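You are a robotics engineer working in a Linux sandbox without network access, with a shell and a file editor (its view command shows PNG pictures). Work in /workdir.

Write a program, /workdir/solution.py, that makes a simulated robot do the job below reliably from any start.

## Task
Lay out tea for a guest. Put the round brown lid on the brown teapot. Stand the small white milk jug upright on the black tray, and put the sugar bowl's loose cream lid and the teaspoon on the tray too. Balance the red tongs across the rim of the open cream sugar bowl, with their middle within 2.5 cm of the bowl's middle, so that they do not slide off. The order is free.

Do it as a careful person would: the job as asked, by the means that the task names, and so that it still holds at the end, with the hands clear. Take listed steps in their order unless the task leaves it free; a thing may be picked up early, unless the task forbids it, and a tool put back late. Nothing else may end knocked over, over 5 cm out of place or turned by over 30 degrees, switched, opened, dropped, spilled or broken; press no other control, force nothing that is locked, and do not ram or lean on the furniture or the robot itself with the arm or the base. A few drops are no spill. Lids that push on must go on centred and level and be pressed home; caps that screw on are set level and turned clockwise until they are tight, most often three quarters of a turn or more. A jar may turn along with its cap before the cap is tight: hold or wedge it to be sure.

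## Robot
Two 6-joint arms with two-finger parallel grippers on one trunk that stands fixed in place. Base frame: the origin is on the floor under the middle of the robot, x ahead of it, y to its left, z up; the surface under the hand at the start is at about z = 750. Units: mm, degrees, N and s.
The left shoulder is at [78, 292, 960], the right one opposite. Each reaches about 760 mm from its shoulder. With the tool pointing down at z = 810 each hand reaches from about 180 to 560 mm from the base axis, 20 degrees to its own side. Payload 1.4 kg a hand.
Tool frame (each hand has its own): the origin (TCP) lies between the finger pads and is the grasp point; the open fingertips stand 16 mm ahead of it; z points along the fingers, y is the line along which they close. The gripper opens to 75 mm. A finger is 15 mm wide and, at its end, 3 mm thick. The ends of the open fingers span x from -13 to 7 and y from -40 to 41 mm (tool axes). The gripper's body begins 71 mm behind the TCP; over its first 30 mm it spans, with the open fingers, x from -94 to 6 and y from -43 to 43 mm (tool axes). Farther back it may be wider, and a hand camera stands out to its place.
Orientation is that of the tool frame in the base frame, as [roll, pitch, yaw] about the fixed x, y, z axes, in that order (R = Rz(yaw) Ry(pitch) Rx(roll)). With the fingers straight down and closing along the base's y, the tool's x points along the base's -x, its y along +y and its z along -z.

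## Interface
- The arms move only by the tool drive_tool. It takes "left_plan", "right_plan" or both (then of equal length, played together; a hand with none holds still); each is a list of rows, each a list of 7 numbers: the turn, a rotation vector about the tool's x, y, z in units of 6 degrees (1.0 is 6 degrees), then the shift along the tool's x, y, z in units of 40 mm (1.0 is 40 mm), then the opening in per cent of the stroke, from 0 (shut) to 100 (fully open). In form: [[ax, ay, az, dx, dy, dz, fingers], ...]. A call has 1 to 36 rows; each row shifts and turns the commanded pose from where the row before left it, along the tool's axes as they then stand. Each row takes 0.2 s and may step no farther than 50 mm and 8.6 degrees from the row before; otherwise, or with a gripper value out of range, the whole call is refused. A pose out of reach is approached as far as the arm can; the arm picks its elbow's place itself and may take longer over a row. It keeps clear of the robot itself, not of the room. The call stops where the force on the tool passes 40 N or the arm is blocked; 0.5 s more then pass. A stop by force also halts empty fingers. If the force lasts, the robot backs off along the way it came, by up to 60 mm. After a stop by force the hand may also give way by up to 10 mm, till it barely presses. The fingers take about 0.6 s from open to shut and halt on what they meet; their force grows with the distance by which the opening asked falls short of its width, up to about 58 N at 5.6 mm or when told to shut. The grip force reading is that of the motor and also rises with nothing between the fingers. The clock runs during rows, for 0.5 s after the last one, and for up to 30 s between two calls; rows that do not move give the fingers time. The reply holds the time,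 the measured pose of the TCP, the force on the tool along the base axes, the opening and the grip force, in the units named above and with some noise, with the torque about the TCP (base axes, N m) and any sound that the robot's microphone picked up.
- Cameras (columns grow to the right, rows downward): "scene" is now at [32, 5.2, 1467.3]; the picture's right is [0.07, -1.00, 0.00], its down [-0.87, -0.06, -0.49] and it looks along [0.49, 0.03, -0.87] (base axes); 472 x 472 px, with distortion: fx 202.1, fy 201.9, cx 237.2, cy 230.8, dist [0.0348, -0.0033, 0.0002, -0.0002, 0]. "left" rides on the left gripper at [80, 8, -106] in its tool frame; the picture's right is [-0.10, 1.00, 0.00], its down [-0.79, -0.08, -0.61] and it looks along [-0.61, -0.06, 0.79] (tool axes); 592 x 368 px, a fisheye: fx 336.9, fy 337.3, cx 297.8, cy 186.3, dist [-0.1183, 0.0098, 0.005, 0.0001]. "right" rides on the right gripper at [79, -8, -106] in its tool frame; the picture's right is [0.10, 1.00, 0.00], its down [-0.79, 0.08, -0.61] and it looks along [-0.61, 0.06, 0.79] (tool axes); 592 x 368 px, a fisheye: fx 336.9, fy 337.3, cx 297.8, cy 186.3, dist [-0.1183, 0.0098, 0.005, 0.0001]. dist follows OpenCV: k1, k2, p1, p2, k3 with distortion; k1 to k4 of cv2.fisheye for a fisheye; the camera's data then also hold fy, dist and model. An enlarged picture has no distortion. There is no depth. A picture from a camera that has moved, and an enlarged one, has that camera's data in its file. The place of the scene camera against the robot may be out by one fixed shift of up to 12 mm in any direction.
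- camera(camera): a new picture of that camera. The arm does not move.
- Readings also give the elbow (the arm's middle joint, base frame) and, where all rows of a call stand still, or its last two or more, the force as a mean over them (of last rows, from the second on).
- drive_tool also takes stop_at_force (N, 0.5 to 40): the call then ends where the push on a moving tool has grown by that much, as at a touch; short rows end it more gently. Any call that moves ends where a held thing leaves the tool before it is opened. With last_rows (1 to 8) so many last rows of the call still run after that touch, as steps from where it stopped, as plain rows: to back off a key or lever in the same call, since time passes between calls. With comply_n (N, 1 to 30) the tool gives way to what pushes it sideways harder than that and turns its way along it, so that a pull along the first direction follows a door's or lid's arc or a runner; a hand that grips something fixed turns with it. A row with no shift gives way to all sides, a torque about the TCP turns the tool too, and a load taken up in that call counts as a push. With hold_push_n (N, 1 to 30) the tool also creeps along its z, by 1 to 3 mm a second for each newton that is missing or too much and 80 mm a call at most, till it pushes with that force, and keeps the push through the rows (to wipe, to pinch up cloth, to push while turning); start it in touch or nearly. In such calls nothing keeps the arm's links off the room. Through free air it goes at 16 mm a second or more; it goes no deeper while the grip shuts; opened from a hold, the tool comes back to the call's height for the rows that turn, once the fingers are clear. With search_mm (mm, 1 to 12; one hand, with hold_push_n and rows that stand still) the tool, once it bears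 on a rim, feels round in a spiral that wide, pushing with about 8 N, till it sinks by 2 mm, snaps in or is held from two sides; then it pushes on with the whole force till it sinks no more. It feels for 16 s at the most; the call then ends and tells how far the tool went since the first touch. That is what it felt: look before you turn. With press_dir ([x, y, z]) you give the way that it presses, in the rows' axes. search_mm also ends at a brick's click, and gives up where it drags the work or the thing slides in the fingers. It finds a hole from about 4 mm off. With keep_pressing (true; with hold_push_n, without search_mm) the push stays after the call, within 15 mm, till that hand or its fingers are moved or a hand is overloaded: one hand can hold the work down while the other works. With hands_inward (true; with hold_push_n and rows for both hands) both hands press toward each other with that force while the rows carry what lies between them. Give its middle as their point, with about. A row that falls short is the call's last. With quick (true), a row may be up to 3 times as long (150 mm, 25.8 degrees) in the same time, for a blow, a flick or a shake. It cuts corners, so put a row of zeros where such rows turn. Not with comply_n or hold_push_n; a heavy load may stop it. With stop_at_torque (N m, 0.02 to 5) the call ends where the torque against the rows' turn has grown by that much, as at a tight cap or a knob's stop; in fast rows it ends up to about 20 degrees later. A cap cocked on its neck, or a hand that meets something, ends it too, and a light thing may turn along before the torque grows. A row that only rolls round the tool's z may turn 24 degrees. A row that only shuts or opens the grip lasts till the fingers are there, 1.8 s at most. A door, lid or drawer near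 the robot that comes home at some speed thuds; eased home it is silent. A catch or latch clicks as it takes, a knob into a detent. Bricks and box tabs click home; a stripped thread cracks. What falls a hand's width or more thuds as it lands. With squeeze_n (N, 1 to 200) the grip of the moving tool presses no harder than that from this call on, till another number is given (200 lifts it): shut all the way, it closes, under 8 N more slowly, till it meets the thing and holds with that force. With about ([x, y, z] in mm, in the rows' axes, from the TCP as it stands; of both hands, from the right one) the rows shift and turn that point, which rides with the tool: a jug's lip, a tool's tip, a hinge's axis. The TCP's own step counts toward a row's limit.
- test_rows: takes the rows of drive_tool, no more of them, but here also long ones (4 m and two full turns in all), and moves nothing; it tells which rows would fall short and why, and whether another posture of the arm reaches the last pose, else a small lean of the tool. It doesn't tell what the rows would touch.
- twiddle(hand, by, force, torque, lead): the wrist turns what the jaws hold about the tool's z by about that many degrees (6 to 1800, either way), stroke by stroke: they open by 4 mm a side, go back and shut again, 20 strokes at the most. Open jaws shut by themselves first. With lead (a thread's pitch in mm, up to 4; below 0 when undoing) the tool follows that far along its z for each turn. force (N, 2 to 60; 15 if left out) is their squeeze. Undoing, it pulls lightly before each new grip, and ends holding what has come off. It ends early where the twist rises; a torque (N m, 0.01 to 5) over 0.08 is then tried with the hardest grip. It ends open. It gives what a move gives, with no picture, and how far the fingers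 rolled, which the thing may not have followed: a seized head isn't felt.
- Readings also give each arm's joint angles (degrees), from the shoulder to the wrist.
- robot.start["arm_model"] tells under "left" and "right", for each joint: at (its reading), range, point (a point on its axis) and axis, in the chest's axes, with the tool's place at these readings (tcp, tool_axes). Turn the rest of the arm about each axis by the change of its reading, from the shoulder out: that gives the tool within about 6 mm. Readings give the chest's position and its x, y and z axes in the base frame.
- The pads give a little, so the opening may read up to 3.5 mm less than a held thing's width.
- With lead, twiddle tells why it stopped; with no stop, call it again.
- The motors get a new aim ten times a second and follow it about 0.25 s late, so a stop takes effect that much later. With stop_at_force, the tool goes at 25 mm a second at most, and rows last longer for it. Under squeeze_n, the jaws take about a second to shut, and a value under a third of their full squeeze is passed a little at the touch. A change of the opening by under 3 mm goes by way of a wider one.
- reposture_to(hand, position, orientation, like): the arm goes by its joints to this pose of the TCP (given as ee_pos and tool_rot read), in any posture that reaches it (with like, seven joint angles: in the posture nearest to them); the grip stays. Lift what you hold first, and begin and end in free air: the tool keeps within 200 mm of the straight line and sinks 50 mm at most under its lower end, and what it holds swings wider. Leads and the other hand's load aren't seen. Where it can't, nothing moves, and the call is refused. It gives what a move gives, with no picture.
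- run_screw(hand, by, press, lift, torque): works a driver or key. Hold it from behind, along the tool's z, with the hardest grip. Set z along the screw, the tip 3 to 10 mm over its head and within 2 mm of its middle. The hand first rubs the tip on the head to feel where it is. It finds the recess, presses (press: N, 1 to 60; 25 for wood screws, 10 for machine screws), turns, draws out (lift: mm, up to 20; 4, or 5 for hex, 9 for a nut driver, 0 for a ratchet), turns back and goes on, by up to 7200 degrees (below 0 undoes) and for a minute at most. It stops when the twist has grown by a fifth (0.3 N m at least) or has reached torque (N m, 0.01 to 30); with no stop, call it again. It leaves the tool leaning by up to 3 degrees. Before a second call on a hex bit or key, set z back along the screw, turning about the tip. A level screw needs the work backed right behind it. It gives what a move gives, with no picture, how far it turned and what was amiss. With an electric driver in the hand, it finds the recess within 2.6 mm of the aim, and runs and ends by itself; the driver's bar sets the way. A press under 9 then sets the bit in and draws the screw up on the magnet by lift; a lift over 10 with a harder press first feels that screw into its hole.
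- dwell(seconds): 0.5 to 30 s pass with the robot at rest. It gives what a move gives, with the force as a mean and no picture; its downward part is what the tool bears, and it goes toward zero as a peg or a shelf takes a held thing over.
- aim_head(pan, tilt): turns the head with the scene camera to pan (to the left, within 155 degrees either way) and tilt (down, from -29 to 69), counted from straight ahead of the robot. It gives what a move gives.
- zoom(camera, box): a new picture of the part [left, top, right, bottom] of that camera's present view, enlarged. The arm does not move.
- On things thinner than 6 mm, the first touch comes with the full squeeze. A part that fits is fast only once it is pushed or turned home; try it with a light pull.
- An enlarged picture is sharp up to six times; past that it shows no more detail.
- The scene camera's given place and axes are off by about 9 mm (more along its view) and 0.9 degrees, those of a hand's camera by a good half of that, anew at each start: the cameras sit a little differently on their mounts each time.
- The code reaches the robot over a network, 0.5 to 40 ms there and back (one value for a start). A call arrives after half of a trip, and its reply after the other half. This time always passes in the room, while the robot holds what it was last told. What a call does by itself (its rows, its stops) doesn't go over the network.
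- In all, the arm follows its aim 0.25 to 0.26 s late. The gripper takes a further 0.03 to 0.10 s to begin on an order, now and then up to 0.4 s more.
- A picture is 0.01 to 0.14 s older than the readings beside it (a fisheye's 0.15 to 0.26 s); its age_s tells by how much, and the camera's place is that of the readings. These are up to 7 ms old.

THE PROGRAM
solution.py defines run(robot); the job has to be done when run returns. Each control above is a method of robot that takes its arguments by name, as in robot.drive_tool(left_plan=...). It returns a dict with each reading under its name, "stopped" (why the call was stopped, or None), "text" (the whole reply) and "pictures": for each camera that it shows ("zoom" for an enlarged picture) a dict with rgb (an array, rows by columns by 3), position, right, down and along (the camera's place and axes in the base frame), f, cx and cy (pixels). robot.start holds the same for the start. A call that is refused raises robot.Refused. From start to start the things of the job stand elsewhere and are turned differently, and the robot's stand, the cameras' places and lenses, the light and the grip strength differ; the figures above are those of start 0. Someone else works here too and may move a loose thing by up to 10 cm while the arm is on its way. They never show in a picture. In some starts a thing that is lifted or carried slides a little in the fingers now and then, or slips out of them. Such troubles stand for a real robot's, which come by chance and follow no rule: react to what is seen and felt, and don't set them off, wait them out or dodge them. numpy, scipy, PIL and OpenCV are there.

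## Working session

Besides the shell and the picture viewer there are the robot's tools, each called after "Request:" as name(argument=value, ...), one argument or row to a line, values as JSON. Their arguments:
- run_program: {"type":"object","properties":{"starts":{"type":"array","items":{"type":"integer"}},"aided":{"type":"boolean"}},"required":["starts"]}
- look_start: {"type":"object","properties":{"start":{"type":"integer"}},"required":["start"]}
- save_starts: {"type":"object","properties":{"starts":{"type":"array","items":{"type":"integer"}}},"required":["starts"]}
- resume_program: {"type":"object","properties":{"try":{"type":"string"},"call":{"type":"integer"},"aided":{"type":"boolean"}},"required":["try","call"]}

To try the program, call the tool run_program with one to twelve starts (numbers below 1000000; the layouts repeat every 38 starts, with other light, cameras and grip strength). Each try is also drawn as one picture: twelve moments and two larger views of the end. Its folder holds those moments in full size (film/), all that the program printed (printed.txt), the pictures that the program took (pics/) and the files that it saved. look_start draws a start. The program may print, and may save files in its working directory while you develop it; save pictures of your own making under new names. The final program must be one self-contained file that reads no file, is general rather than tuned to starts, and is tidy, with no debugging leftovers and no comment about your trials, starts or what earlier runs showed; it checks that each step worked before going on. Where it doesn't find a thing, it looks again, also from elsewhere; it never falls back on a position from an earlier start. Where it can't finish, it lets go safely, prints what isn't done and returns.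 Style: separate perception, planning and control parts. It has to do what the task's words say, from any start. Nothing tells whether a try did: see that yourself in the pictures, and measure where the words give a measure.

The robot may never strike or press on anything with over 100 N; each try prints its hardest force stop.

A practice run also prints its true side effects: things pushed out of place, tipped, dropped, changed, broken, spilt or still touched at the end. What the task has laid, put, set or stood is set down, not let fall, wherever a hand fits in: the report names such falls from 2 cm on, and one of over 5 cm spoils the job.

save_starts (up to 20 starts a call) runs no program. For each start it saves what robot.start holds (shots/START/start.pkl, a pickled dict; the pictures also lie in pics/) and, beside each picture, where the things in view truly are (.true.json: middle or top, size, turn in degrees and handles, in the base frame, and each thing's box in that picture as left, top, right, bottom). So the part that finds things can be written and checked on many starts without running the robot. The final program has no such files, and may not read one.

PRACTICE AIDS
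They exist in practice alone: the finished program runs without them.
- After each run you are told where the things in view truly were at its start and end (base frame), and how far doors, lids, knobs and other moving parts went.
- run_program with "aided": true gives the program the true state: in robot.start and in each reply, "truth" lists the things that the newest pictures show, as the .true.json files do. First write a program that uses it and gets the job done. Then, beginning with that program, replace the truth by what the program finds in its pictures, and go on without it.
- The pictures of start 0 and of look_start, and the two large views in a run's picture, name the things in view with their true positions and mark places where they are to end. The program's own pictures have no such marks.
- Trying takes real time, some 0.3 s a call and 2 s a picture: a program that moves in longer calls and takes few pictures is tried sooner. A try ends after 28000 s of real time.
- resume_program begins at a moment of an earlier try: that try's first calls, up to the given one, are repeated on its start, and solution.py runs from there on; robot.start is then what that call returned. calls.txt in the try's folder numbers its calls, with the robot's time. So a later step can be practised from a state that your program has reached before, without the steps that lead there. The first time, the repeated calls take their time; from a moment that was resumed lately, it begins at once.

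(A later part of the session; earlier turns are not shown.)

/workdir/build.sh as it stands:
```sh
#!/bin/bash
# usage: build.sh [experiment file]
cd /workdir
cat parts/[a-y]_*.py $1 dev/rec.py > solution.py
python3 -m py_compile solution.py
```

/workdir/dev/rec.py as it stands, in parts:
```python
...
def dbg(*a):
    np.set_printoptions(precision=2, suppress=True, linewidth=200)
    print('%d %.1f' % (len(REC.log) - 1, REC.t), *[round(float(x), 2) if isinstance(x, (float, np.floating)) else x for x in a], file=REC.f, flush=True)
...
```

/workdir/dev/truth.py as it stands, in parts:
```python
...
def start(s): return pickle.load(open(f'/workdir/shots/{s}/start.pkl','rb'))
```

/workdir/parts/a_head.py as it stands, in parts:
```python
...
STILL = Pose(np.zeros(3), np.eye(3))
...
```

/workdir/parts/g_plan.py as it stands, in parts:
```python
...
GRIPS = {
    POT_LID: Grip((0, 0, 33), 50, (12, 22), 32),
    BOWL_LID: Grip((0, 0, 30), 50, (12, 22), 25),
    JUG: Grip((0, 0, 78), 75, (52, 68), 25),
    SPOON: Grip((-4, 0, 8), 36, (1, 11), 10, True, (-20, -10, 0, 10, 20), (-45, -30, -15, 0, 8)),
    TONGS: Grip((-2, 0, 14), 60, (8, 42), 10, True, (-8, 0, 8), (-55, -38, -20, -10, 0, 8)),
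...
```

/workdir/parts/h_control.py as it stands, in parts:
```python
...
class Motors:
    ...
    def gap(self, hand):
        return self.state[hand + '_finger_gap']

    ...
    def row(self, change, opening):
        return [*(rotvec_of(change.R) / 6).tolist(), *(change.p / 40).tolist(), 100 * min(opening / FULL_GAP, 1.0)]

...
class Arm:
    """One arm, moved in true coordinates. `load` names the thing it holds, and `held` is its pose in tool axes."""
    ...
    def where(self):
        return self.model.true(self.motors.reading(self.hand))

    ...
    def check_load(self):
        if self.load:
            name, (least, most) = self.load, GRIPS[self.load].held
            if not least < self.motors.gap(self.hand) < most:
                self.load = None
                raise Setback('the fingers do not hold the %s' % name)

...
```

Request:
run_program(
  starts=[168,169,170,171,172,173,174,175,176,177,178,179],
  aided=true,
)

```text
start 168: the program ran to its end; ended at 346 s after 375 calls; force stops 0; side effects: none; picture: runs/036_start168/film.png
truly, at the start (base frame, mm): teapot lid middle [629.0, 251.0, 770.0], turned 94.0 degrees; teapot middle [677.0, 400.0, 797.0], turned 0.0 degrees; milk jug middle [663.0, -42.0, 800.0], turned 176.0 degrees; tea tray top [430.0, -178.0, 755.0], turned -74.0 degrees; sugar bowl lid middle [636.0, 74.0, 768.0], turned -26.0 degrees; teaspoon middle [405.0, 71.0, 757.0], turned -14.0 degrees; tongs middle [508.0, 385.0, 765.0], turned -90.0 degrees; sugar bowl middle [448.0, 232.0, 782.0], turned -109.0 degrees; leather tray middle [430.0, -178.0, 761.0], turned -74.0 degrees; top desk drawer middle [509.0, 130.0, 613.0], slid to 0.0 (shut 0.0, open 360.0)
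truly, at the end (base frame, mm): teapot lid middle [678.0, 402.0, 854.0], turned 68.0 degrees; teapot middle [677.0, 400.0, 797.0], turned 0.0 degrees; milk jug middle [434.0, -248.0, 805.0], turned 180.0 degrees; tea tray top [430.0, -178.0, 755.0], turned -74.0 degrees; sugar bowl lid middle [412.0, -101.0, 773.0], turned -54.0 degrees; teaspoon middle [446.0, -190.0, 762.0], turned 15.0 degrees; tongs middle [443.0, 228.0, 824.0], turned 170.0 degrees; sugar bowl middle [449.0, 234.0, 782.0], turned -108.0 degrees; leather tray middle [430.0, -178.0, 761.0], turned -74.0 degrees; tea bag middle [597.0, -460.0, 760.0]
truly, parts that move: top desk drawer slides from 0 (shut) to 360 (open) mm: 0 at the start, 0 to 0 on the way, 0 at the end; kettle lid turns from 0 (shut) to 80 (open) degrees: 0 at the start, 0 to 0 on the way, 0 at the end; kettle switch turns from 0 (shut) to 14 (open) degrees: 0 at the start, 0 to 0 on the way, 0 at the end; kettle lid button slides from 0 (shut) to 3 (open) mm: -0 at the start, -0 to -0 on the way, -0 at the end; earbud case lid turns from 0 (shut) to 100 (open) degrees: -0 at the start, -0 to -0 on the way, -0 at the end; middle desk drawer slides from 0 (shut) to 360 (open) mm: 0 at the start, 0 to 0 on the way, 0 at the end
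Tea is laid out.

start 169: the program ran to its end; ended at 371 s after 391 calls; force stops 0; side effects: none; picture: runs/036_start169/film.png
truly, at the start (base frame, mm): teapot lid middle [575.0, 227.0, 770.0], turned -176.0 degrees; teapot middle [677.0, 350.0, 797.0], turned 0.0 degrees; milk jug middle [608.0, -60.0, 800.0], turned 0.0 degrees; tea tray top [402.0, -271.0, 755.0], turned 85.0 degrees; sugar bowl lid middle [591.0, 34.0, 768.0], turned 85.0 degrees; teaspoon middle [461.0, 38.0, 757.0], turned 6.0 degrees; tongs middle [389.0, 338.0, 765.0], turned -90.0 degrees; sugar bowl middle [454.0, 131.0, 782.0], turned 162.0 degrees; leather tray middle [402.0, -271.0, 761.0], turned 85.0 degrees
truly, at the end (base frame, mm): teapot lid middle [678.0, 349.0, 854.0], turned -162.0 degrees; teapot middle [677.0, 350.0, 797.0], turned 0.0 degrees; milk jug middle [422.0, -358.0, 805.0], turned -16.0 degrees; tea tray top [402.0, -271.0, 755.0], turned 85.0 degrees; sugar bowl lid middle [377.0, -196.0, 773.0], turned 23.0 degrees; teaspoon middle [403.0, -291.0, 762.0], turned 1.0 degrees; tongs middle [452.0, 128.0, 824.0], turned 155.0 degrees; sugar bowl middle [454.0, 131.0, 782.0], turned 163.0 degrees; leather tray middle [402.0, -271.0, 761.0], turned 85.0 degrees; tea bag middle [597.0, -510.0, 760.0]
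truly, parts that move: top desk drawer slides from 0 (shut) to 360 (open) mm: 0 at the start, 0 to 0 on the way, 0 at the end; kettle lid turns from 0 (shut) to 80 (open) degrees: 0 at the start, 0 to 0 on the way, 0 at the end; kettle switch turns from 0 (shut) to 14 (open) degrees: 0 at the start, 0 to 0 on the way, 0 at the end; kettle lid button slides from 0 (shut) to 3 (open) mm: -0 at the start, -0 to -0 on the way, -0 at the end; earbud case lid turns from 0 (shut) to 100 (open) degrees: -0 at the start, -0 to -0 on the way, -0 at the end; middle desk drawer slides from 0 (shut) to 360 (open) mm: 0 at the start, 0 to 0 on the way, 0 at the end
Tea is laid out.

start 170: the program ran to its end; ended at 343 s after 366 calls; force stops 0; side effects: none; picture: runs/036_start170/film.png
truly, at the start (base frame, mm): teapot lid middle [519.0, 299.0, 770.0], turned -106.0 degrees; teapot middle [640.0, 386.0, 797.0], turned 90.0 degrees; milk jug middle [574.0, -77.0, 800.0], turned -90.0 degrees; tea tray top [340.0, -266.0, 755.0], turned -88.0 degrees; sugar bowl lid middle [648.0, 77.0, 768.0], turned 159.0 degrees; teaspoon middle [348.0, 33.0, 757.0], turned -108.0 degrees; tongs middle [453.0, 439.0, 765.0], turned -90.0 degrees; sugar bowl middle [354.0, 252.0, 782.0], turned 169.0 degrees; leather tray middle [340.0, -266.0, 761.0], turned -88.0 degrees; top desk drawer middle [459.0, 80.0, 613.0], slid to 0.0 (shut 0.0, open 360.0)
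truly, at the end (base frame, mm): teapot lid middle [640.0, 391.0, 854.0], turned -77.0 degrees; teapot middle [640.0, 386.0, 797.0], turned 90.0 degrees; milk jug middle [357.0, -348.0, 805.0], turned -164.0 degrees; tea tray top [340.0, -266.0, 755.0], turned -87.0 degrees; sugar bowl lid middle [321.0, -186.0, 773.0], turned 118.0 degrees; teaspoon middle [339.0, -285.0, 762.0], turned -178.0 degrees; tongs middle [348.0, 247.0, 824.0], turned 170.0 degrees; sugar bowl middle [354.0, 252.0, 782.0], turned 169.0 degrees; leather tray middle [340.0, -266.0, 761.0], turned -87.0 degrees; tea bag middle [547.0, -510.0, 760.0]
truly, parts that move: top desk drawer slides from 0 (shut) to 360 (open) mm: 0 at the start, 0 to 0 on the way, 0 at the end; kettle lid turns from 0 (shut) to 80 (open) degrees: 0 at the start, 0 to 0 on the way, 0 at the end; kettle switch turns from 0 (shut) to 14 (open) degrees: 0 at the start, 0 to 0 on the way, 0 at the end; kettle lid button slides from 0 (shut) to 3 (open) mm: -0 at the start, -0 to -0 on the way, -0 at the end; desk light switch rocker turns from -7 (shut) to 7 (open) degrees: 7 at the start, 7 to 7 on the way, 7 at the end; earbud case lid turns from 0 (shut) to 100 (open) degrees: -0 at the start, -0 to -0 on the way, -0 at the end; middle desk drawer slides from 0 (shut) to 360 (open) mm: 0 at the start, 0 to 0 on the way, 0 at the end
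Tea is laid out.

start 171: the program ran to its end; ended at 326 s after 352 calls; force stops 0; side effects: none; picture: runs/036_start171/film.png
truly, at the start (base frame, mm): teapot lid middle [532.0, 199.0, 770.0], turned -72.0 degrees; teapot middle [562.0, 456.0, 797.0], turned -94.0 degrees; milk jug middle [508.0, -10.0, 800.0], turned 0.0 degrees; tea tray top [360.0, -220.0, 755.0], turned -90.0 degrees; sugar bowl lid middle [555.0, 95.0, 768.0], turned 177.0 degrees; teaspoon middle [227.0, 86.0, 757.0], turned 111.0 degrees; tongs middle [403.0, 393.0, 765.0], turned -90.0 degrees; sugar bowl middle [310.0, 332.0, 782.0], turned -161.0 degrees; leather tray middle [360.0, -220.0, 761.0], turned -90.0 degrees; top desk drawer middle [409.0, 130.0, 613.0], slid to 0.0 (shut 0.0, open 360.0)
truly, at the end (base frame, mm): teapot lid middle [561.0, 452.0, 854.0], turned -47.0 degrees; teapot middle [562.0, 456.0, 797.0], turned -94.0 degrees; milk jug middle [378.0, -297.0, 805.0], turned -12.0 degrees; tea tray top [360.0, -220.0, 755.0], turned -90.0 degrees; sugar bowl lid middle [320.0, -138.0, 773.0], turned 139.0 degrees; teaspoon middle [360.0, -214.0, 762.0], turned 19.0 degrees; tongs middle [309.0, 326.0, 824.0], turned -172.0 degrees; sugar bowl middle [310.0, 332.0, 782.0], turned -161.0 degrees; tea bag middle [497.0, -460.0, 760.0]; leather tray middle [360.0, -220.0, 761.0], turned -90.0 degrees; tea bag middle [560.0, -458.0, 760.0]; bamboo dish middle [560.0, -458.0, 757.0], turned -89.0 degrees; mobile phone middle [563.0, 629.0, 755.0], turned -84.0 degrees
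truly, parts that move: top desk drawer slides from 0 (shut) to 360 (open) mm: 0 at the start, 0 to 0 on the way, 0 at the end; kettle lid turns from 0 (shut) to 80 (open) degrees: 0 at the start, 0 to 0 on the way, 0 at the end; kettle switch turns from 0 (shut) to 14 (open) degrees: 0 at the start, 0 to 0 on the way, 0 at the end; desk light switch rocker turns from -7 (shut) to 7 (open) degrees: 7 at the start, 7 to 7 on the way, 7 at the end; kettle lid button slides from 0 (shut) to 3 (open) mm: -0 at the start, -0 to -0 on the way, -0 at the end; earbud case lid turns from 0 (shut) to 100 (open) degrees: -0 at the start, -0 to -0 on the way, -0 at the end; middle desk drawer slides from 0 (shut) to 360 (open) mm: 0 at the start, 0 to 0 on the way, 0 at the end
Tea is laid out.

start 172: the program ran to its end; ended at 336 s after 362 calls; force stops 0; side effects: none; picture: runs/036_start172/film.png
truly, at the start (base frame, mm): teapot lid middle [572.0, 275.0, 770.0], turned 55.0 degrees; teapot middle [627.0, 400.0, 797.0], turned 0.0 degrees; milk jug middle [600.0, -13.0, 800.0], turned -5.0 degrees; tea tray top [410.0, -220.0, 755.0], turned -90.0 degrees; sugar bowl lid middle [550.0, 96.0, 768.0], turned 165.0 degrees; teaspoon middle [302.0, 26.0, 757.0], turned 20.0 degrees; tongs middle [402.0, 530.0, 765.0], turned -90.0 degrees; sugar bowl middle [379.0, 210.0, 782.0], turned -52.0 degrees; leather tray middle [410.0, -220.0, 761.0], turned -90.0 degrees; top desk drawer middle [459.0, 130.0, 613.0], slid to 0.0 (shut 0.0, open 360.0)
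truly, at the end (base frame, mm): teapot lid middle [629.0, 401.0, 854.0], turned 77.0 degrees; teapot middle [627.0, 400.0, 797.0], turned 0.0 degrees; milk jug middle [448.0, -309.0, 805.0], turned -36.0 degrees; tea tray top [410.0, -220.0, 755.0], turned -90.0 degrees; sugar bowl lid middle [377.0, -142.0, 773.0], turned 124.0 degrees; teaspoon middle [428.0, -221.0, 762.0], turned 33.0 degrees; tongs middle [373.0, 205.0, 824.0], turned 164.0 degrees; sugar bowl middle [379.0, 210.0, 782.0], turned -52.0 degrees; leather tray middle [410.0, -220.0, 761.0], turned -90.0 degrees; tea bag middle [547.0, -460.0, 760.0]
truly, parts that move: top desk drawer slides from 0 (shut) to 360 (open) mm: 0 at the start, 0 to 0 on the way, 0 at the end; kettle lid turns from 0 (shut) to 80 (open) degrees: 0 at the start, 0 to 0 on the way, 0 at the end; kettle switch turns from 0 (shut) to 14 (open) degrees: 0 at the start, 0 to 0 on the way, 0 at the end; kettle lid button slides from 0 (shut) to 3 (open) mm: -0 at the start, -0 to -0 on the way, -0 at the end; desk light switch rocker turns from -7 (shut) to 7 (open) degrees: 7 at the start, 7 to 7 on the way, 7 at the end; earbud case lid turns from 0 (shut) to 100 (open) degrees: -0 at the start, -0 to -0 on the way, -0 at the end; middle desk drawer slides from 0 (shut) to 360 (open) mm: 0 at the start, 0 to 0 on the way, 0 at the end
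Tea is laid out.

start 173: the program ran to its end; ended at 351 s after 366 calls; force stops 0; side effects: none; picture: runs/036_start173/film.png
truly, at the start (base frame, mm): teapot lid middle [522.0, 122.0, 770.0], turned -20.0 degrees; teapot middle [641.0, 298.0, 797.0], turned 91.0 degrees; milk jug middle [558.0, -110.0, 800.0], turned 0.0 degrees; tea tray top [410.0, -320.0, 755.0], turned -90.0 degrees; sugar bowl lid middle [634.0, 5.0, 768.0], turned -54.0 degrees; teaspoon middle [392.0, -20.0, 757.0], turned 168.0 degrees; tongs middle [414.0, 349.0, 765.0], turned -90.0 degrees; sugar bowl middle [381.0, 79.0, 782.0], turned -161.0 degrees; leather tray middle [410.0, -320.0, 761.0], turned -90.0 degrees; top desk drawer middle [459.0, 30.0, 613.0], slid to 0.0 (shut 0.0, open 360.0)
truly, at the end (base frame, mm): teapot lid middle [643.0, 302.0, 854.0], turned 2.0 degrees; teapot middle [641.0, 298.0, 797.0], turned 91.0 degrees; milk jug middle [427.0, -406.0, 805.0], turned -29.0 degrees; tea tray top [410.0, -320.0, 755.0], turned -90.0 degrees; sugar bowl lid middle [378.0, -242.0, 773.0], turned -87.0 degrees; teaspoon middle [413.0, -319.0, 762.0], turned 175.0 degrees; tongs middle [374.0, 77.0, 824.0], turned 145.0 degrees; sugar bowl middle [381.0, 79.0, 782.0], turned -161.0 degrees; leather tray middle [410.0, -320.0, 761.0], turned -90.0 degrees; tea bag middle [547.0, -560.0, 760.0]
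truly, parts that move: top desk drawer slides from 0 (shut) to 360 (open) mm: 0 at the start, 0 to 0 on the way, 0 at the end; kettle lid turns from 0 (shut) to 80 (open) degrees: 0 at the start, 0 to 0 on the way, 0 at the end; kettle switch turns from 0 (shut) to 14 (open) degrees: 0 at the start, 0 to 0 on the way, 0 at the end; desk light switch rocker turns from -7 (shut) to 7 (open) degrees: 7 at the start, 7 to 7 on the way, 7 at the end; kettle lid button slides from 0 (shut) to 3 (open) mm: -0 at the start, -0 to -0 on the way, -0 at the end; earbud case lid turns from 0 (shut) to 100 (open) degrees: -0 at the start, -0 to -0 on the way, -0 at the end; middle desk drawer slides from 0 (shut) to 360 (open) mm: 0 at the start, 0 to 0 on the way, 0 at the end
Tea is laid out.

start 174: the program ran to its end; ended at 365 s after 390 calls; force stops 0; side effects: none; picture: runs/036_start174/film.png
truly, at the start (base frame, mm): teapot lid middle [497.0, 118.0, 770.0], turned -131.0 degrees; teapot middle [634.0, 381.0, 797.0], turned 4.0 degrees; milk jug middle [551.0, -110.0, 800.0], turned -17.0 degrees; tea tray top [343.0, -316.0, 755.0], turned 95.0 degrees; sugar bowl lid middle [597.0, 2.0, 768.0], turned -88.0 degrees; teaspoon middle [408.0, 3.0, 757.0], turned 176.0 degrees; tongs middle [425.0, 359.0, 765.0], turned -90.0 degrees; sugar bowl middle [340.0, 109.0, 782.0], turned -131.0 degrees; leather tray middle [343.0, -316.0, 761.0], turned 95.0 degrees; mobile phone middle [563.0, 529.0, 755.0], turned -84.0 degrees; top desk drawer middle [409.0, 30.0, 613.0], slid to 0.0 (shut 0.0, open 360.0)
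truly, at the end (base frame, mm): teapot lid middle [639.0, 381.0, 854.0], turned -106.0 degrees; teapot middle [634.0, 381.0, 797.0], turned 4.0 degrees; milk jug middle [369.0, -405.0, 805.0], turned -29.0 degrees; tea tray top [343.0, -316.0, 755.0], turned 95.0 degrees; sugar bowl lid middle [324.0, -238.0, 773.0], turned -124.0 degrees; teaspoon middle [351.0, -336.0, 762.0], turned 172.0 degrees; tongs middle [334.0, 108.0, 824.0], turned 143.0 degrees; sugar bowl middle [340.0, 109.0, 782.0], turned -131.0 degrees; leather tray middle [343.0, -316.0, 761.0], turned 95.0 degrees; tea bag middle [497.0, -560.0, 760.0]; mobile phone middle [563.0, 529.0, 755.0], turned -84.0 degrees; tea bag middle [560.0, -558.0, 760.0]; bamboo dish middle [560.0, -558.0, 757.0], turned -89.0 degrees
truly, parts that move: top desk drawer slides from 0 (shut) to 360 (open) mm: 0 at the start, 0 to 0 on the way, 0 at the end; kettle lid turns from 0 (shut) to 80 (open) degrees: 0 at the start, 0 to 0 on the way, 0 at the end; kettle switch turns from 0 (shut) to 14 (open) degrees: 0 at the start, 0 to 0 on the way, 0 at the end; desk light switch rocker turns from -7 (shut) to 7 (open) degrees: 7 at the start, 7 to 7 on the way, 7 at the end; kettle lid button slides from 0 (shut) to 3 (open) mm: -0 at the start, -0 to -0 on the way, -0 at the end; earbud case lid turns from 0 (shut) to 100 (open) degrees: -0 at the start, -0 to -0 on the way, -0 at the end; middle desk drawer slides from 0 (shut) to 360 (open) mm: 0 at the start, 0 to 0 on the way, 0 at the end
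Moving the teapot lid: the hand camera does not find the teapot lid.
Tea is laid out.

start 175: the program ran to its end; ended at 358 s after 382 calls; force stops 0; side effects: none; picture: runs/036_start175/film.png
truly, at the start (base frame, mm): teapot lid middle [622.0, 204.0, 770.0], turned -22.0 degrees; teapot middle [618.0, 395.0, 797.0], turned -99.0 degrees; milk jug middle [558.0, -60.0, 800.0], turned 0.0 degrees; tea tray top [410.0, -270.0, 755.0], turned -90.0 degrees; sugar bowl lid middle [555.0, 46.0, 768.0], turned -10.0 degrees; teaspoon middle [296.0, 54.0, 757.0], turned 114.0 degrees; tongs middle [450.0, 293.0, 765.0], turned -90.0 degrees; sugar bowl middle [295.0, 300.0, 782.0], turned 36.0 degrees; leather tray middle [410.0, -270.0, 761.0], turned -90.0 degrees; top desk drawer middle [459.0, 80.0, 613.0], slid to 0.0 (shut 0.0, open 360.0)
truly, at the end (base frame, mm): teapot lid middle [618.0, 394.0, 854.0], turned -6.0 degrees; teapot middle [619.0, 395.0, 797.0], turned -99.0 degrees; milk jug middle [427.0, -349.0, 805.0], turned -15.0 degrees; tea tray top [410.0, -270.0, 755.0], turned -90.0 degrees; sugar bowl lid middle [375.0, -190.0, 773.0], turned -41.0 degrees; teaspoon middle [423.0, -269.0, 762.0], turned 27.0 degrees; tongs middle [293.0, 294.0, 824.0], turned -179.0 degrees; sugar bowl middle [295.0, 300.0, 782.0], turned 36.0 degrees; leather tray middle [410.0, -270.0, 761.0], turned -90.0 degrees; tea bag middle [547.0, -510.0, 760.0]
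truly, parts that move: top desk drawer slides from 0 (shut) to 360 (open) mm: 0 at the start, 0 to 0 on the way, 0 at the end; kettle lid turns from 0 (shut) to 80 (open) degrees: 0 at the start, 0 to 0 on the way, 0 at the end; kettle switch turns from 0 (shut) to 14 (open) degrees: 0 at the start, 0 to 0 on the way, 0 at the end; desk light switch rocker turns from -7 (shut) to 7 (open) degrees: 7 at the start, 7 to 7 on the way, 7 at the end; kettle lid button slides from 0 (shut) to 3 (open) mm: -0 at the start, -0 to -0 on the way, -0 at the end; earbud case lid turns from 0 (shut) to 100 (open) degrees: -0 at the start, -0 to -0 on the way, -0 at the end; middle desk drawer slides from 0 (shut) to 360 (open) mm: 0 at the start, 0 to 0 on the way, 0 at the end
Tea is laid out.

start 176: the program ran to its end; ended at 333 s after 354 calls; force stops 0; side effects: none; picture: runs/036_start176/film.png
truly, at the start (base frame, mm): teapot lid middle [486.0, 228.0, 770.0], turned -121.0 degrees; teapot middle [492.0, 454.0, 797.0], turned -98.0 degrees; milk jug middle [508.0, -10.0, 800.0], turned 0.0 degrees; tea tray top [360.0, -220.0, 755.0], turned -90.0 degrees; sugar bowl lid middle [521.0, 102.0, 768.0], turned 128.0 degrees; teaspoon middle [285.0, 5.0, 757.0], turned -170.0 degrees; tongs middle [370.0, 361.0, 765.0], turned -90.0 degrees; sugar bowl middle [309.0, 200.0, 782.0], turned 62.0 degrees; leather tray middle [360.0, -220.0, 761.0], turned -90.0 degrees; top desk drawer middle [409.0, 130.0, 613.0], slid to 0.0 (shut 0.0, open 360.0)
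truly, at the end (base frame, mm): teapot lid middle [491.0, 450.0, 854.0], turned -73.0 degrees; teapot middle [492.0, 454.0, 797.0], turned -98.0 degrees; milk jug middle [386.0, -298.0, 805.0], turned -11.0 degrees; tea tray top [360.0, -220.0, 755.0], turned -90.0 degrees; sugar bowl lid middle [324.0, -140.0, 773.0], turned 92.0 degrees; teaspoon middle [360.0, -220.0, 762.0], turned -165.0 degrees; tongs middle [308.0, 206.0, 824.0], turned -32.0 degrees; sugar bowl middle [309.0, 200.0, 782.0], turned 62.0 degrees; tea bag middle [497.0, -460.0, 760.0]; leather tray middle [360.0, -220.0, 761.0], turned -90.0 degrees; tea bag middle [560.0, -458.0, 760.0]; bamboo dish middle [560.0, -458.0, 757.0], turned -89.0 degrees; mobile phone middle [563.0, 629.0, 755.0], turned -84.0 degrees
truly, parts that move: top desk drawer slides from 0 (shut) to 360 (open) mm: 0 at the start, 0 to 0 on the way, 0 at the end; kettle lid turns from 0 (shut) to 80 (open) degrees: 0 at the start, 0 to 0 on the way, 0 at the end; kettle switch turns from 0 (shut) to 14 (open) degrees: 0 at the start, 0 to 0 on the way, 0 at the end; desk light switch rocker turns from -7 (shut) to 7 (open) degrees: 7 at the start, 7 to 7 on the way, 7 at the end; kettle lid button slides from 0 (shut) to 3 (open) mm: -0 at the start, -0 to -0 on the way, -0 at the end; earbud case lid turns from 0 (shut) to 100 (open) degrees: -0 at the start, -0 to -0 on the way, -0 at the end; middle desk drawer slides from 0 (shut) to 360 (open) mm: 0 at the start, 0 to 0 on the way, 0 at the end
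Tea is laid out.

start 177: the program ran to its end; ended at 384 s after 401 calls; force stops 0; side effects: none; picture: runs/036_start177/film.png
truly, at the start (base frame, mm): teapot lid middle [575.0, 212.0, 770.0], turned -132.0 degrees; teapot middle [626.0, 425.0, 797.0], turned 177.0 degrees; milk jug middle [558.0, -60.0, 800.0], turned 0.0 degrees; tea tray top [410.0, -270.0, 755.0], turned -90.0 degrees; sugar bowl lid middle [655.0, 36.0, 768.0], turned 7.0 degrees; teaspoon middle [406.0, 70.0, 757.0], turned 42.0 degrees; tongs middle [441.0, 260.0, 765.0], turned -90.0 degrees; sugar bowl middle [329.0, 249.0, 782.0], turned -122.0 degrees; leather tray middle [410.0, -270.0, 761.0], turned -90.0 degrees; top desk drawer middle [459.0, 80.0, 613.0], slid to 0.0 (shut 0.0, open 360.0); mobile phone middle [613.0, 579.0, 755.0], turned -84.0 degrees
truly, at the end (base frame, mm): teapot lid middle [624.0, 426.0, 854.0], turned -109.0 degrees; teapot middle [626.0, 425.0, 797.0], turned 177.0 degrees; milk jug middle [429.0, -351.0, 805.0], turned -16.0 degrees; tea tray top [410.0, -270.0, 755.0], turned -90.0 degrees; sugar bowl lid middle [378.0, -195.0, 773.0], turned -28.0 degrees; teaspoon middle [428.0, -287.0, 762.0], turned -1.0 degrees; tongs middle [332.0, 253.0, 824.0], turned -32.0 degrees; sugar bowl middle [329.0, 249.0, 782.0], turned -122.0 degrees; leather tray middle [410.0, -270.0, 761.0], turned -90.0 degrees; tea bag middle [547.0, -510.0, 760.0]
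truly, parts that move: top desk drawer slides from 0 (shut) to 360 (open) mm: 0 at the start, 0 to 0 on the way, 0 at the end; kettle lid turns from 0 (shut) to 80 (open) degrees: 0 at the start, 0 to 0 on the way, 0 at the end; desk light switch rocker turns from -7 (shut) to 7 (open) degrees: 7 at the start, 7 to 7 on the way, 7 at the end; kettle lid button slides from 0 (shut) to 3 (open) mm: -0 at the start, -0 to -0 on the way, -0 at the end; kettle switch turns from 0 (shut) to 14 (open) degrees: 0 at the start, 0 to 0 on the way, 0 at the end; earbud case lid turns from 0 (shut) to 100 (open) degrees: -0 at the start, -0 to -0 on the way, -0 at the end; middle desk drawer slides from 0 (shut) to 360 (open) mm: 0 at the start, 0 to 0 on the way, 0 at the end
Moving the teaspoon: the hand camera does not find the teaspoon.
Tea is laid out.

start 178: the program ran to its end; ended at 351 s after 374 calls; force stops 0; side effects: none; picture: runs/036_start178/film.png
truly, at the start (base frame, mm): teapot lid middle [519.0, 232.0, 770.0], turned -79.0 degrees; teapot middle [689.0, 479.0, 797.0], turned -168.0 degrees; milk jug middle [630.0, -21.0, 800.0], turned -31.0 degrees; tea tray top [410.0, -220.0, 755.0], turned -90.0 degrees; sugar bowl lid middle [626.0, 115.0, 768.0], turned -132.0 degrees; teaspoon middle [398.0, 11.0, 757.0], turned 8.0 degrees; tongs middle [515.0, 422.0, 765.0], turned -90.0 degrees; sugar bowl middle [288.0, 183.0, 782.0], turned -96.0 degrees; leather tray middle [410.0, -220.0, 761.0], turned -90.0 degrees; top desk drawer middle [459.0, 130.0, 613.0], slid to 0.0 (shut 0.0, open 360.0)
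truly, at the end (base frame, mm): teapot lid middle [685.0, 479.0, 854.0], turned -56.0 degrees; teapot middle [689.0, 479.0, 797.0], turned -168.0 degrees; milk jug middle [432.0, -304.0, 805.0], turned -19.0 degrees; tea tray top [410.0, -220.0, 755.0], turned -90.0 degrees; sugar bowl lid middle [374.0, -142.0, 773.0], turned -168.0 degrees; teaspoon middle [422.0, -218.0, 762.0], turned 34.0 degrees; tongs middle [278.0, 184.0, 824.0], turned 144.0 degrees; sugar bowl middle [289.0, 184.0, 782.0], turned -96.0 degrees; leather tray middle [410.0, -220.0, 761.0], turned -90.0 degrees; tea bag middle [547.0, -460.0, 760.0]
truly, parts that move: top desk drawer slides from 0 (shut) to 360 (open) mm: 0 at the start, 0 to 0 on the way, 0 at the end; kettle lid turns from 0 (shut) to 80 (open) degrees: 0 at the start, 0 to 0 on the way, 0 at the end; kettle switch turns from 0 (shut) to 14 (open) degrees: 0 at the start, 0 to 0 on the way, 0 at the end; desk light switch rocker turns from -7 (shut) to 7 (open) degrees: 7 at the start, 7 to 7 on the way, 7 at the end; kettle lid button slides from 0 (shut) to 3 (open) mm: -0 at the start, -0 to -0 on the way, -0 at the end; earbud case lid turns from 0 (shut) to 100 (open) degrees: -0 at the start, -0 to -0 on the way, -0 at the end; middle desk drawer slides from 0 (shut) to 360 (open) mm: 0 at the start, 0 to 0 on the way, 0 at the end
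Tea is laid out.

start 179: the program ran to its end; ended at 369 s after 392 calls; force stops 0; side effects: none; picture: runs/036_start179/film.png
truly, at the start (base frame, mm): teapot lid middle [631.0, 217.0, 770.0], turned -135.0 degrees; teapot middle [627.0, 350.0, 797.0], turned 0.0 degrees; milk jug middle [558.0, -60.0, 800.0], turned 0.0 degrees; tea tray top [379.0, -252.0, 755.0], turned 178.0 degrees; sugar bowl lid middle [550.0, 63.0, 768.0], turned 58.0 degrees; teaspoon middle [450.0, 37.0, 757.0], turned 100.0 degrees; tongs middle [444.0, 301.0, 765.0], turned -90.0 degrees; sugar bowl middle [351.0, 109.0, 782.0], turned 22.0 degrees; leather tray middle [379.0, -252.0, 761.0], turned 178.0 degrees
truly, at the end (base frame, mm): teapot lid middle [630.0, 351.0, 854.0], turned -142.0 degrees; teapot middle [627.0, 350.0, 797.0], turned 0.0 degrees; milk jug middle [464.0, -212.0, 805.0], turned 6.0 degrees; tea tray top [379.0, -252.0, 755.0], turned 178.0 degrees; sugar bowl lid middle [347.0, -212.0, 773.0], turned 30.0 degrees; teaspoon middle [418.0, -286.0, 762.0], turned 5.0 degrees; tongs middle [348.0, 104.0, 824.0], turned 149.0 degrees; sugar bowl middle [351.0, 109.0, 782.0], turned 22.0 degrees; leather tray middle [379.0, -252.0, 761.0], turned 178.0 degrees; tea bag middle [547.0, -510.0, 760.0]
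truly, parts that move: top desk drawer slides from 0 (shut) to 360 (open) mm: 0 at the start, 0 to 0 on the way, 0 at the end; kettle lid turns from 0 (shut) to 80 (open) degrees: 0 at the start, 0 to 0 on the way, 0 at the end; kettle switch turns from 0 (shut) to 14 (open) degrees: 0 at the start, 0 to 0 on the way, 0 at the end; desk light switch rocker turns from -7 (shut) to 7 (open) degrees: 7 at the start, 7 to 7 on the way, 7 at the end; kettle lid button slides from 0 (shut) to 3 (open) mm: -0 at the start, -0 to -0 on the way, -0 at the end; earbud case lid turns from 0 (shut) to 100 (open) degrees: -0 at the start, -0 to -0 on the way, -0 at the end; middle desk drawer slides from 0 (shut) to 360 (open) mm: 0 at the start, 0 to 0 on the way, 0 at the end
Moving the sugar bowl lid: the hand camera does not find the sugar bowl lid.
Tea is laid out.
```

```bash
cd /workdir/dev; grep -l -i -E "slip|random" e*.py; for f in e20 e21 e30; do echo "## $f"; head -c 1500 $f.py; done
```

```text
e31.py
e8.py
## e20

def run(robot):
    m = Motors.__new__(Motors); m.robot = robot; robot_state = robot.dwell(seconds=0.5); m.state = robot_state
    m.aim = {h: m.reading(h) for h in HANDS}; m.opening = dict.fromkeys(HANDS, FULL_GAP)
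    import re
    for k in range(7):
        r = robot.camera(camera='right')
        sc = View(robot.camera(camera='scene')['pictures']['scene']); u = sc.project(vec(535, -30, 840))
        robot.zoom(camera='scene', box=[u[0]-35, u[1]-35, u[0]+35, u[1]+35])
        dbg(k, m.reading('right').p, m.state['right_wrist_force'])
        R = m.reading('right').R; d = R.T @ vec(0.5, -0.4, -5)
        m.state = robot.drive_tool(right_plan=[[0, 0, 0, *(d / 40).tolist(), 100]])
## e21


def run(robot):
    m = Motors(robot)
    m.opening['left'] = 0.0
    arm = Arm(m, 'left')
    m.shut('left', 7)
    dbg('gap', m.gap('left'), m.state['left_gripper_force'])
    m.wait()
    dbg('gap', m.gap('left'), m.state['left_gripper_force'])
    goal = arm.where().shifted(vec(-1, -5, -32))
    dbg('touch', arm.creep(goal), m.gap('left'))
    arm.load = TONGS
    arm.let_go()
    arm.rise(45)
## e30


_read = Job.read
def _hiding_read(self, plan):
    seen = _read(self, plan)
    x = round([t for t in self.robot.start['truth'] if t['name'] == 'teaspoon'][0]['centre'][0])
    hide = [(SPOON,), (JUG, TONGS), (POT_LID, SPOON), (BOWL_LID, BOWL), (TEAPOT, TRAY)][x % 5]
    if plan.pose.p[2] > 1300 and not self.searches:
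        dbg('HIDE', hide)
        for n in hide: seen.pop(n, None)
    else:
        dbg('SEEN', {n: np.r_[p.p, bearing(p.R[:, 0])].round(0).tolist() for n, p in seen.items()})
    return seen
Job.read = _hiding_read
```

```bash
cd /workdir/dev; cat e31.py
```

```text
_follow = Arm.follow
_dropped = set()
def _dropping_follow(self, path, step):
    if not self.load or self.load in _dropped:
        return _follow(self, path, step)
    _dropped.add(self.load)
    m = self.motors
    rng = np.random.default_rng(int(abs(m.robot.start['left_ee_pos'][0]) * 100 + m.robot.start['pictures']['scene']['f'] * 1000) + len(_dropped))
    sag = max(-m.give(self.hand)[2], 0)
    rows = m.rows(self.hand, [self.model.reading_for(p).shifted(sag * UP) for p in path], step)
    k = min(int(rng.integers(7, 23)), len(rows) - 1)
    rows = rows[:k + 2]
    for r in rows[k:]: r[6] = min(100.0, (m.gap(self.hand) + 30) / 0.75)
    dbg('DROP', self.load, k)
    m.state = m.robot.drive_tool(**{self.hand + '_plan': rows})
    m.aim[self.hand] = m.reading(self.hand); m.opening[self.hand] = rows[-1][6] * 0.75
    self.load = None
    raise Setback('dropped')
Arm.follow = _dropping_follow
```

```bash
cd /workdir/dev; cat > e33.py <<'EOF'


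_drive0 = Arm.drive
_inj = dict(n=0, rng=None, names=Counter())
def _dropping_drive(self, path, step, **options):
    m = self.motors
    if _inj['rng'] is None:
        _inj['rng'] = np.random.default_rng(int(m.robot.start['pictures']['scene']['f'] * 1000))
    if self.load and len(path) == 1 and _inj['names'][self.load] < 1 and _inj['rng'].random() < 0.045:
        _inj['names'][self.load] += 1
        dbg('DROP', self.load, (self.where() @ self.held).p, [f.name for f in traceback.extract_stack()[-5:-1]])
        m.opening[self.hand] = min(75.0, max(m.gap(self.hand) + 14, GRIPS[self.load].held[1] + 3))
        m.state = m.robot.drive_tool(**{self.hand + '_plan': [m.row(STILL, m.opening[self.hand])] * 3})
        m.aim[self.hand] = m.aim[self.hand]
        self.check_load()
    return _drive0(self, path, step, **options)
Arm.drive = _dropping_drive
EOF
cd ..; ./build.sh dev/e33.py
```

```text
(no output)
```

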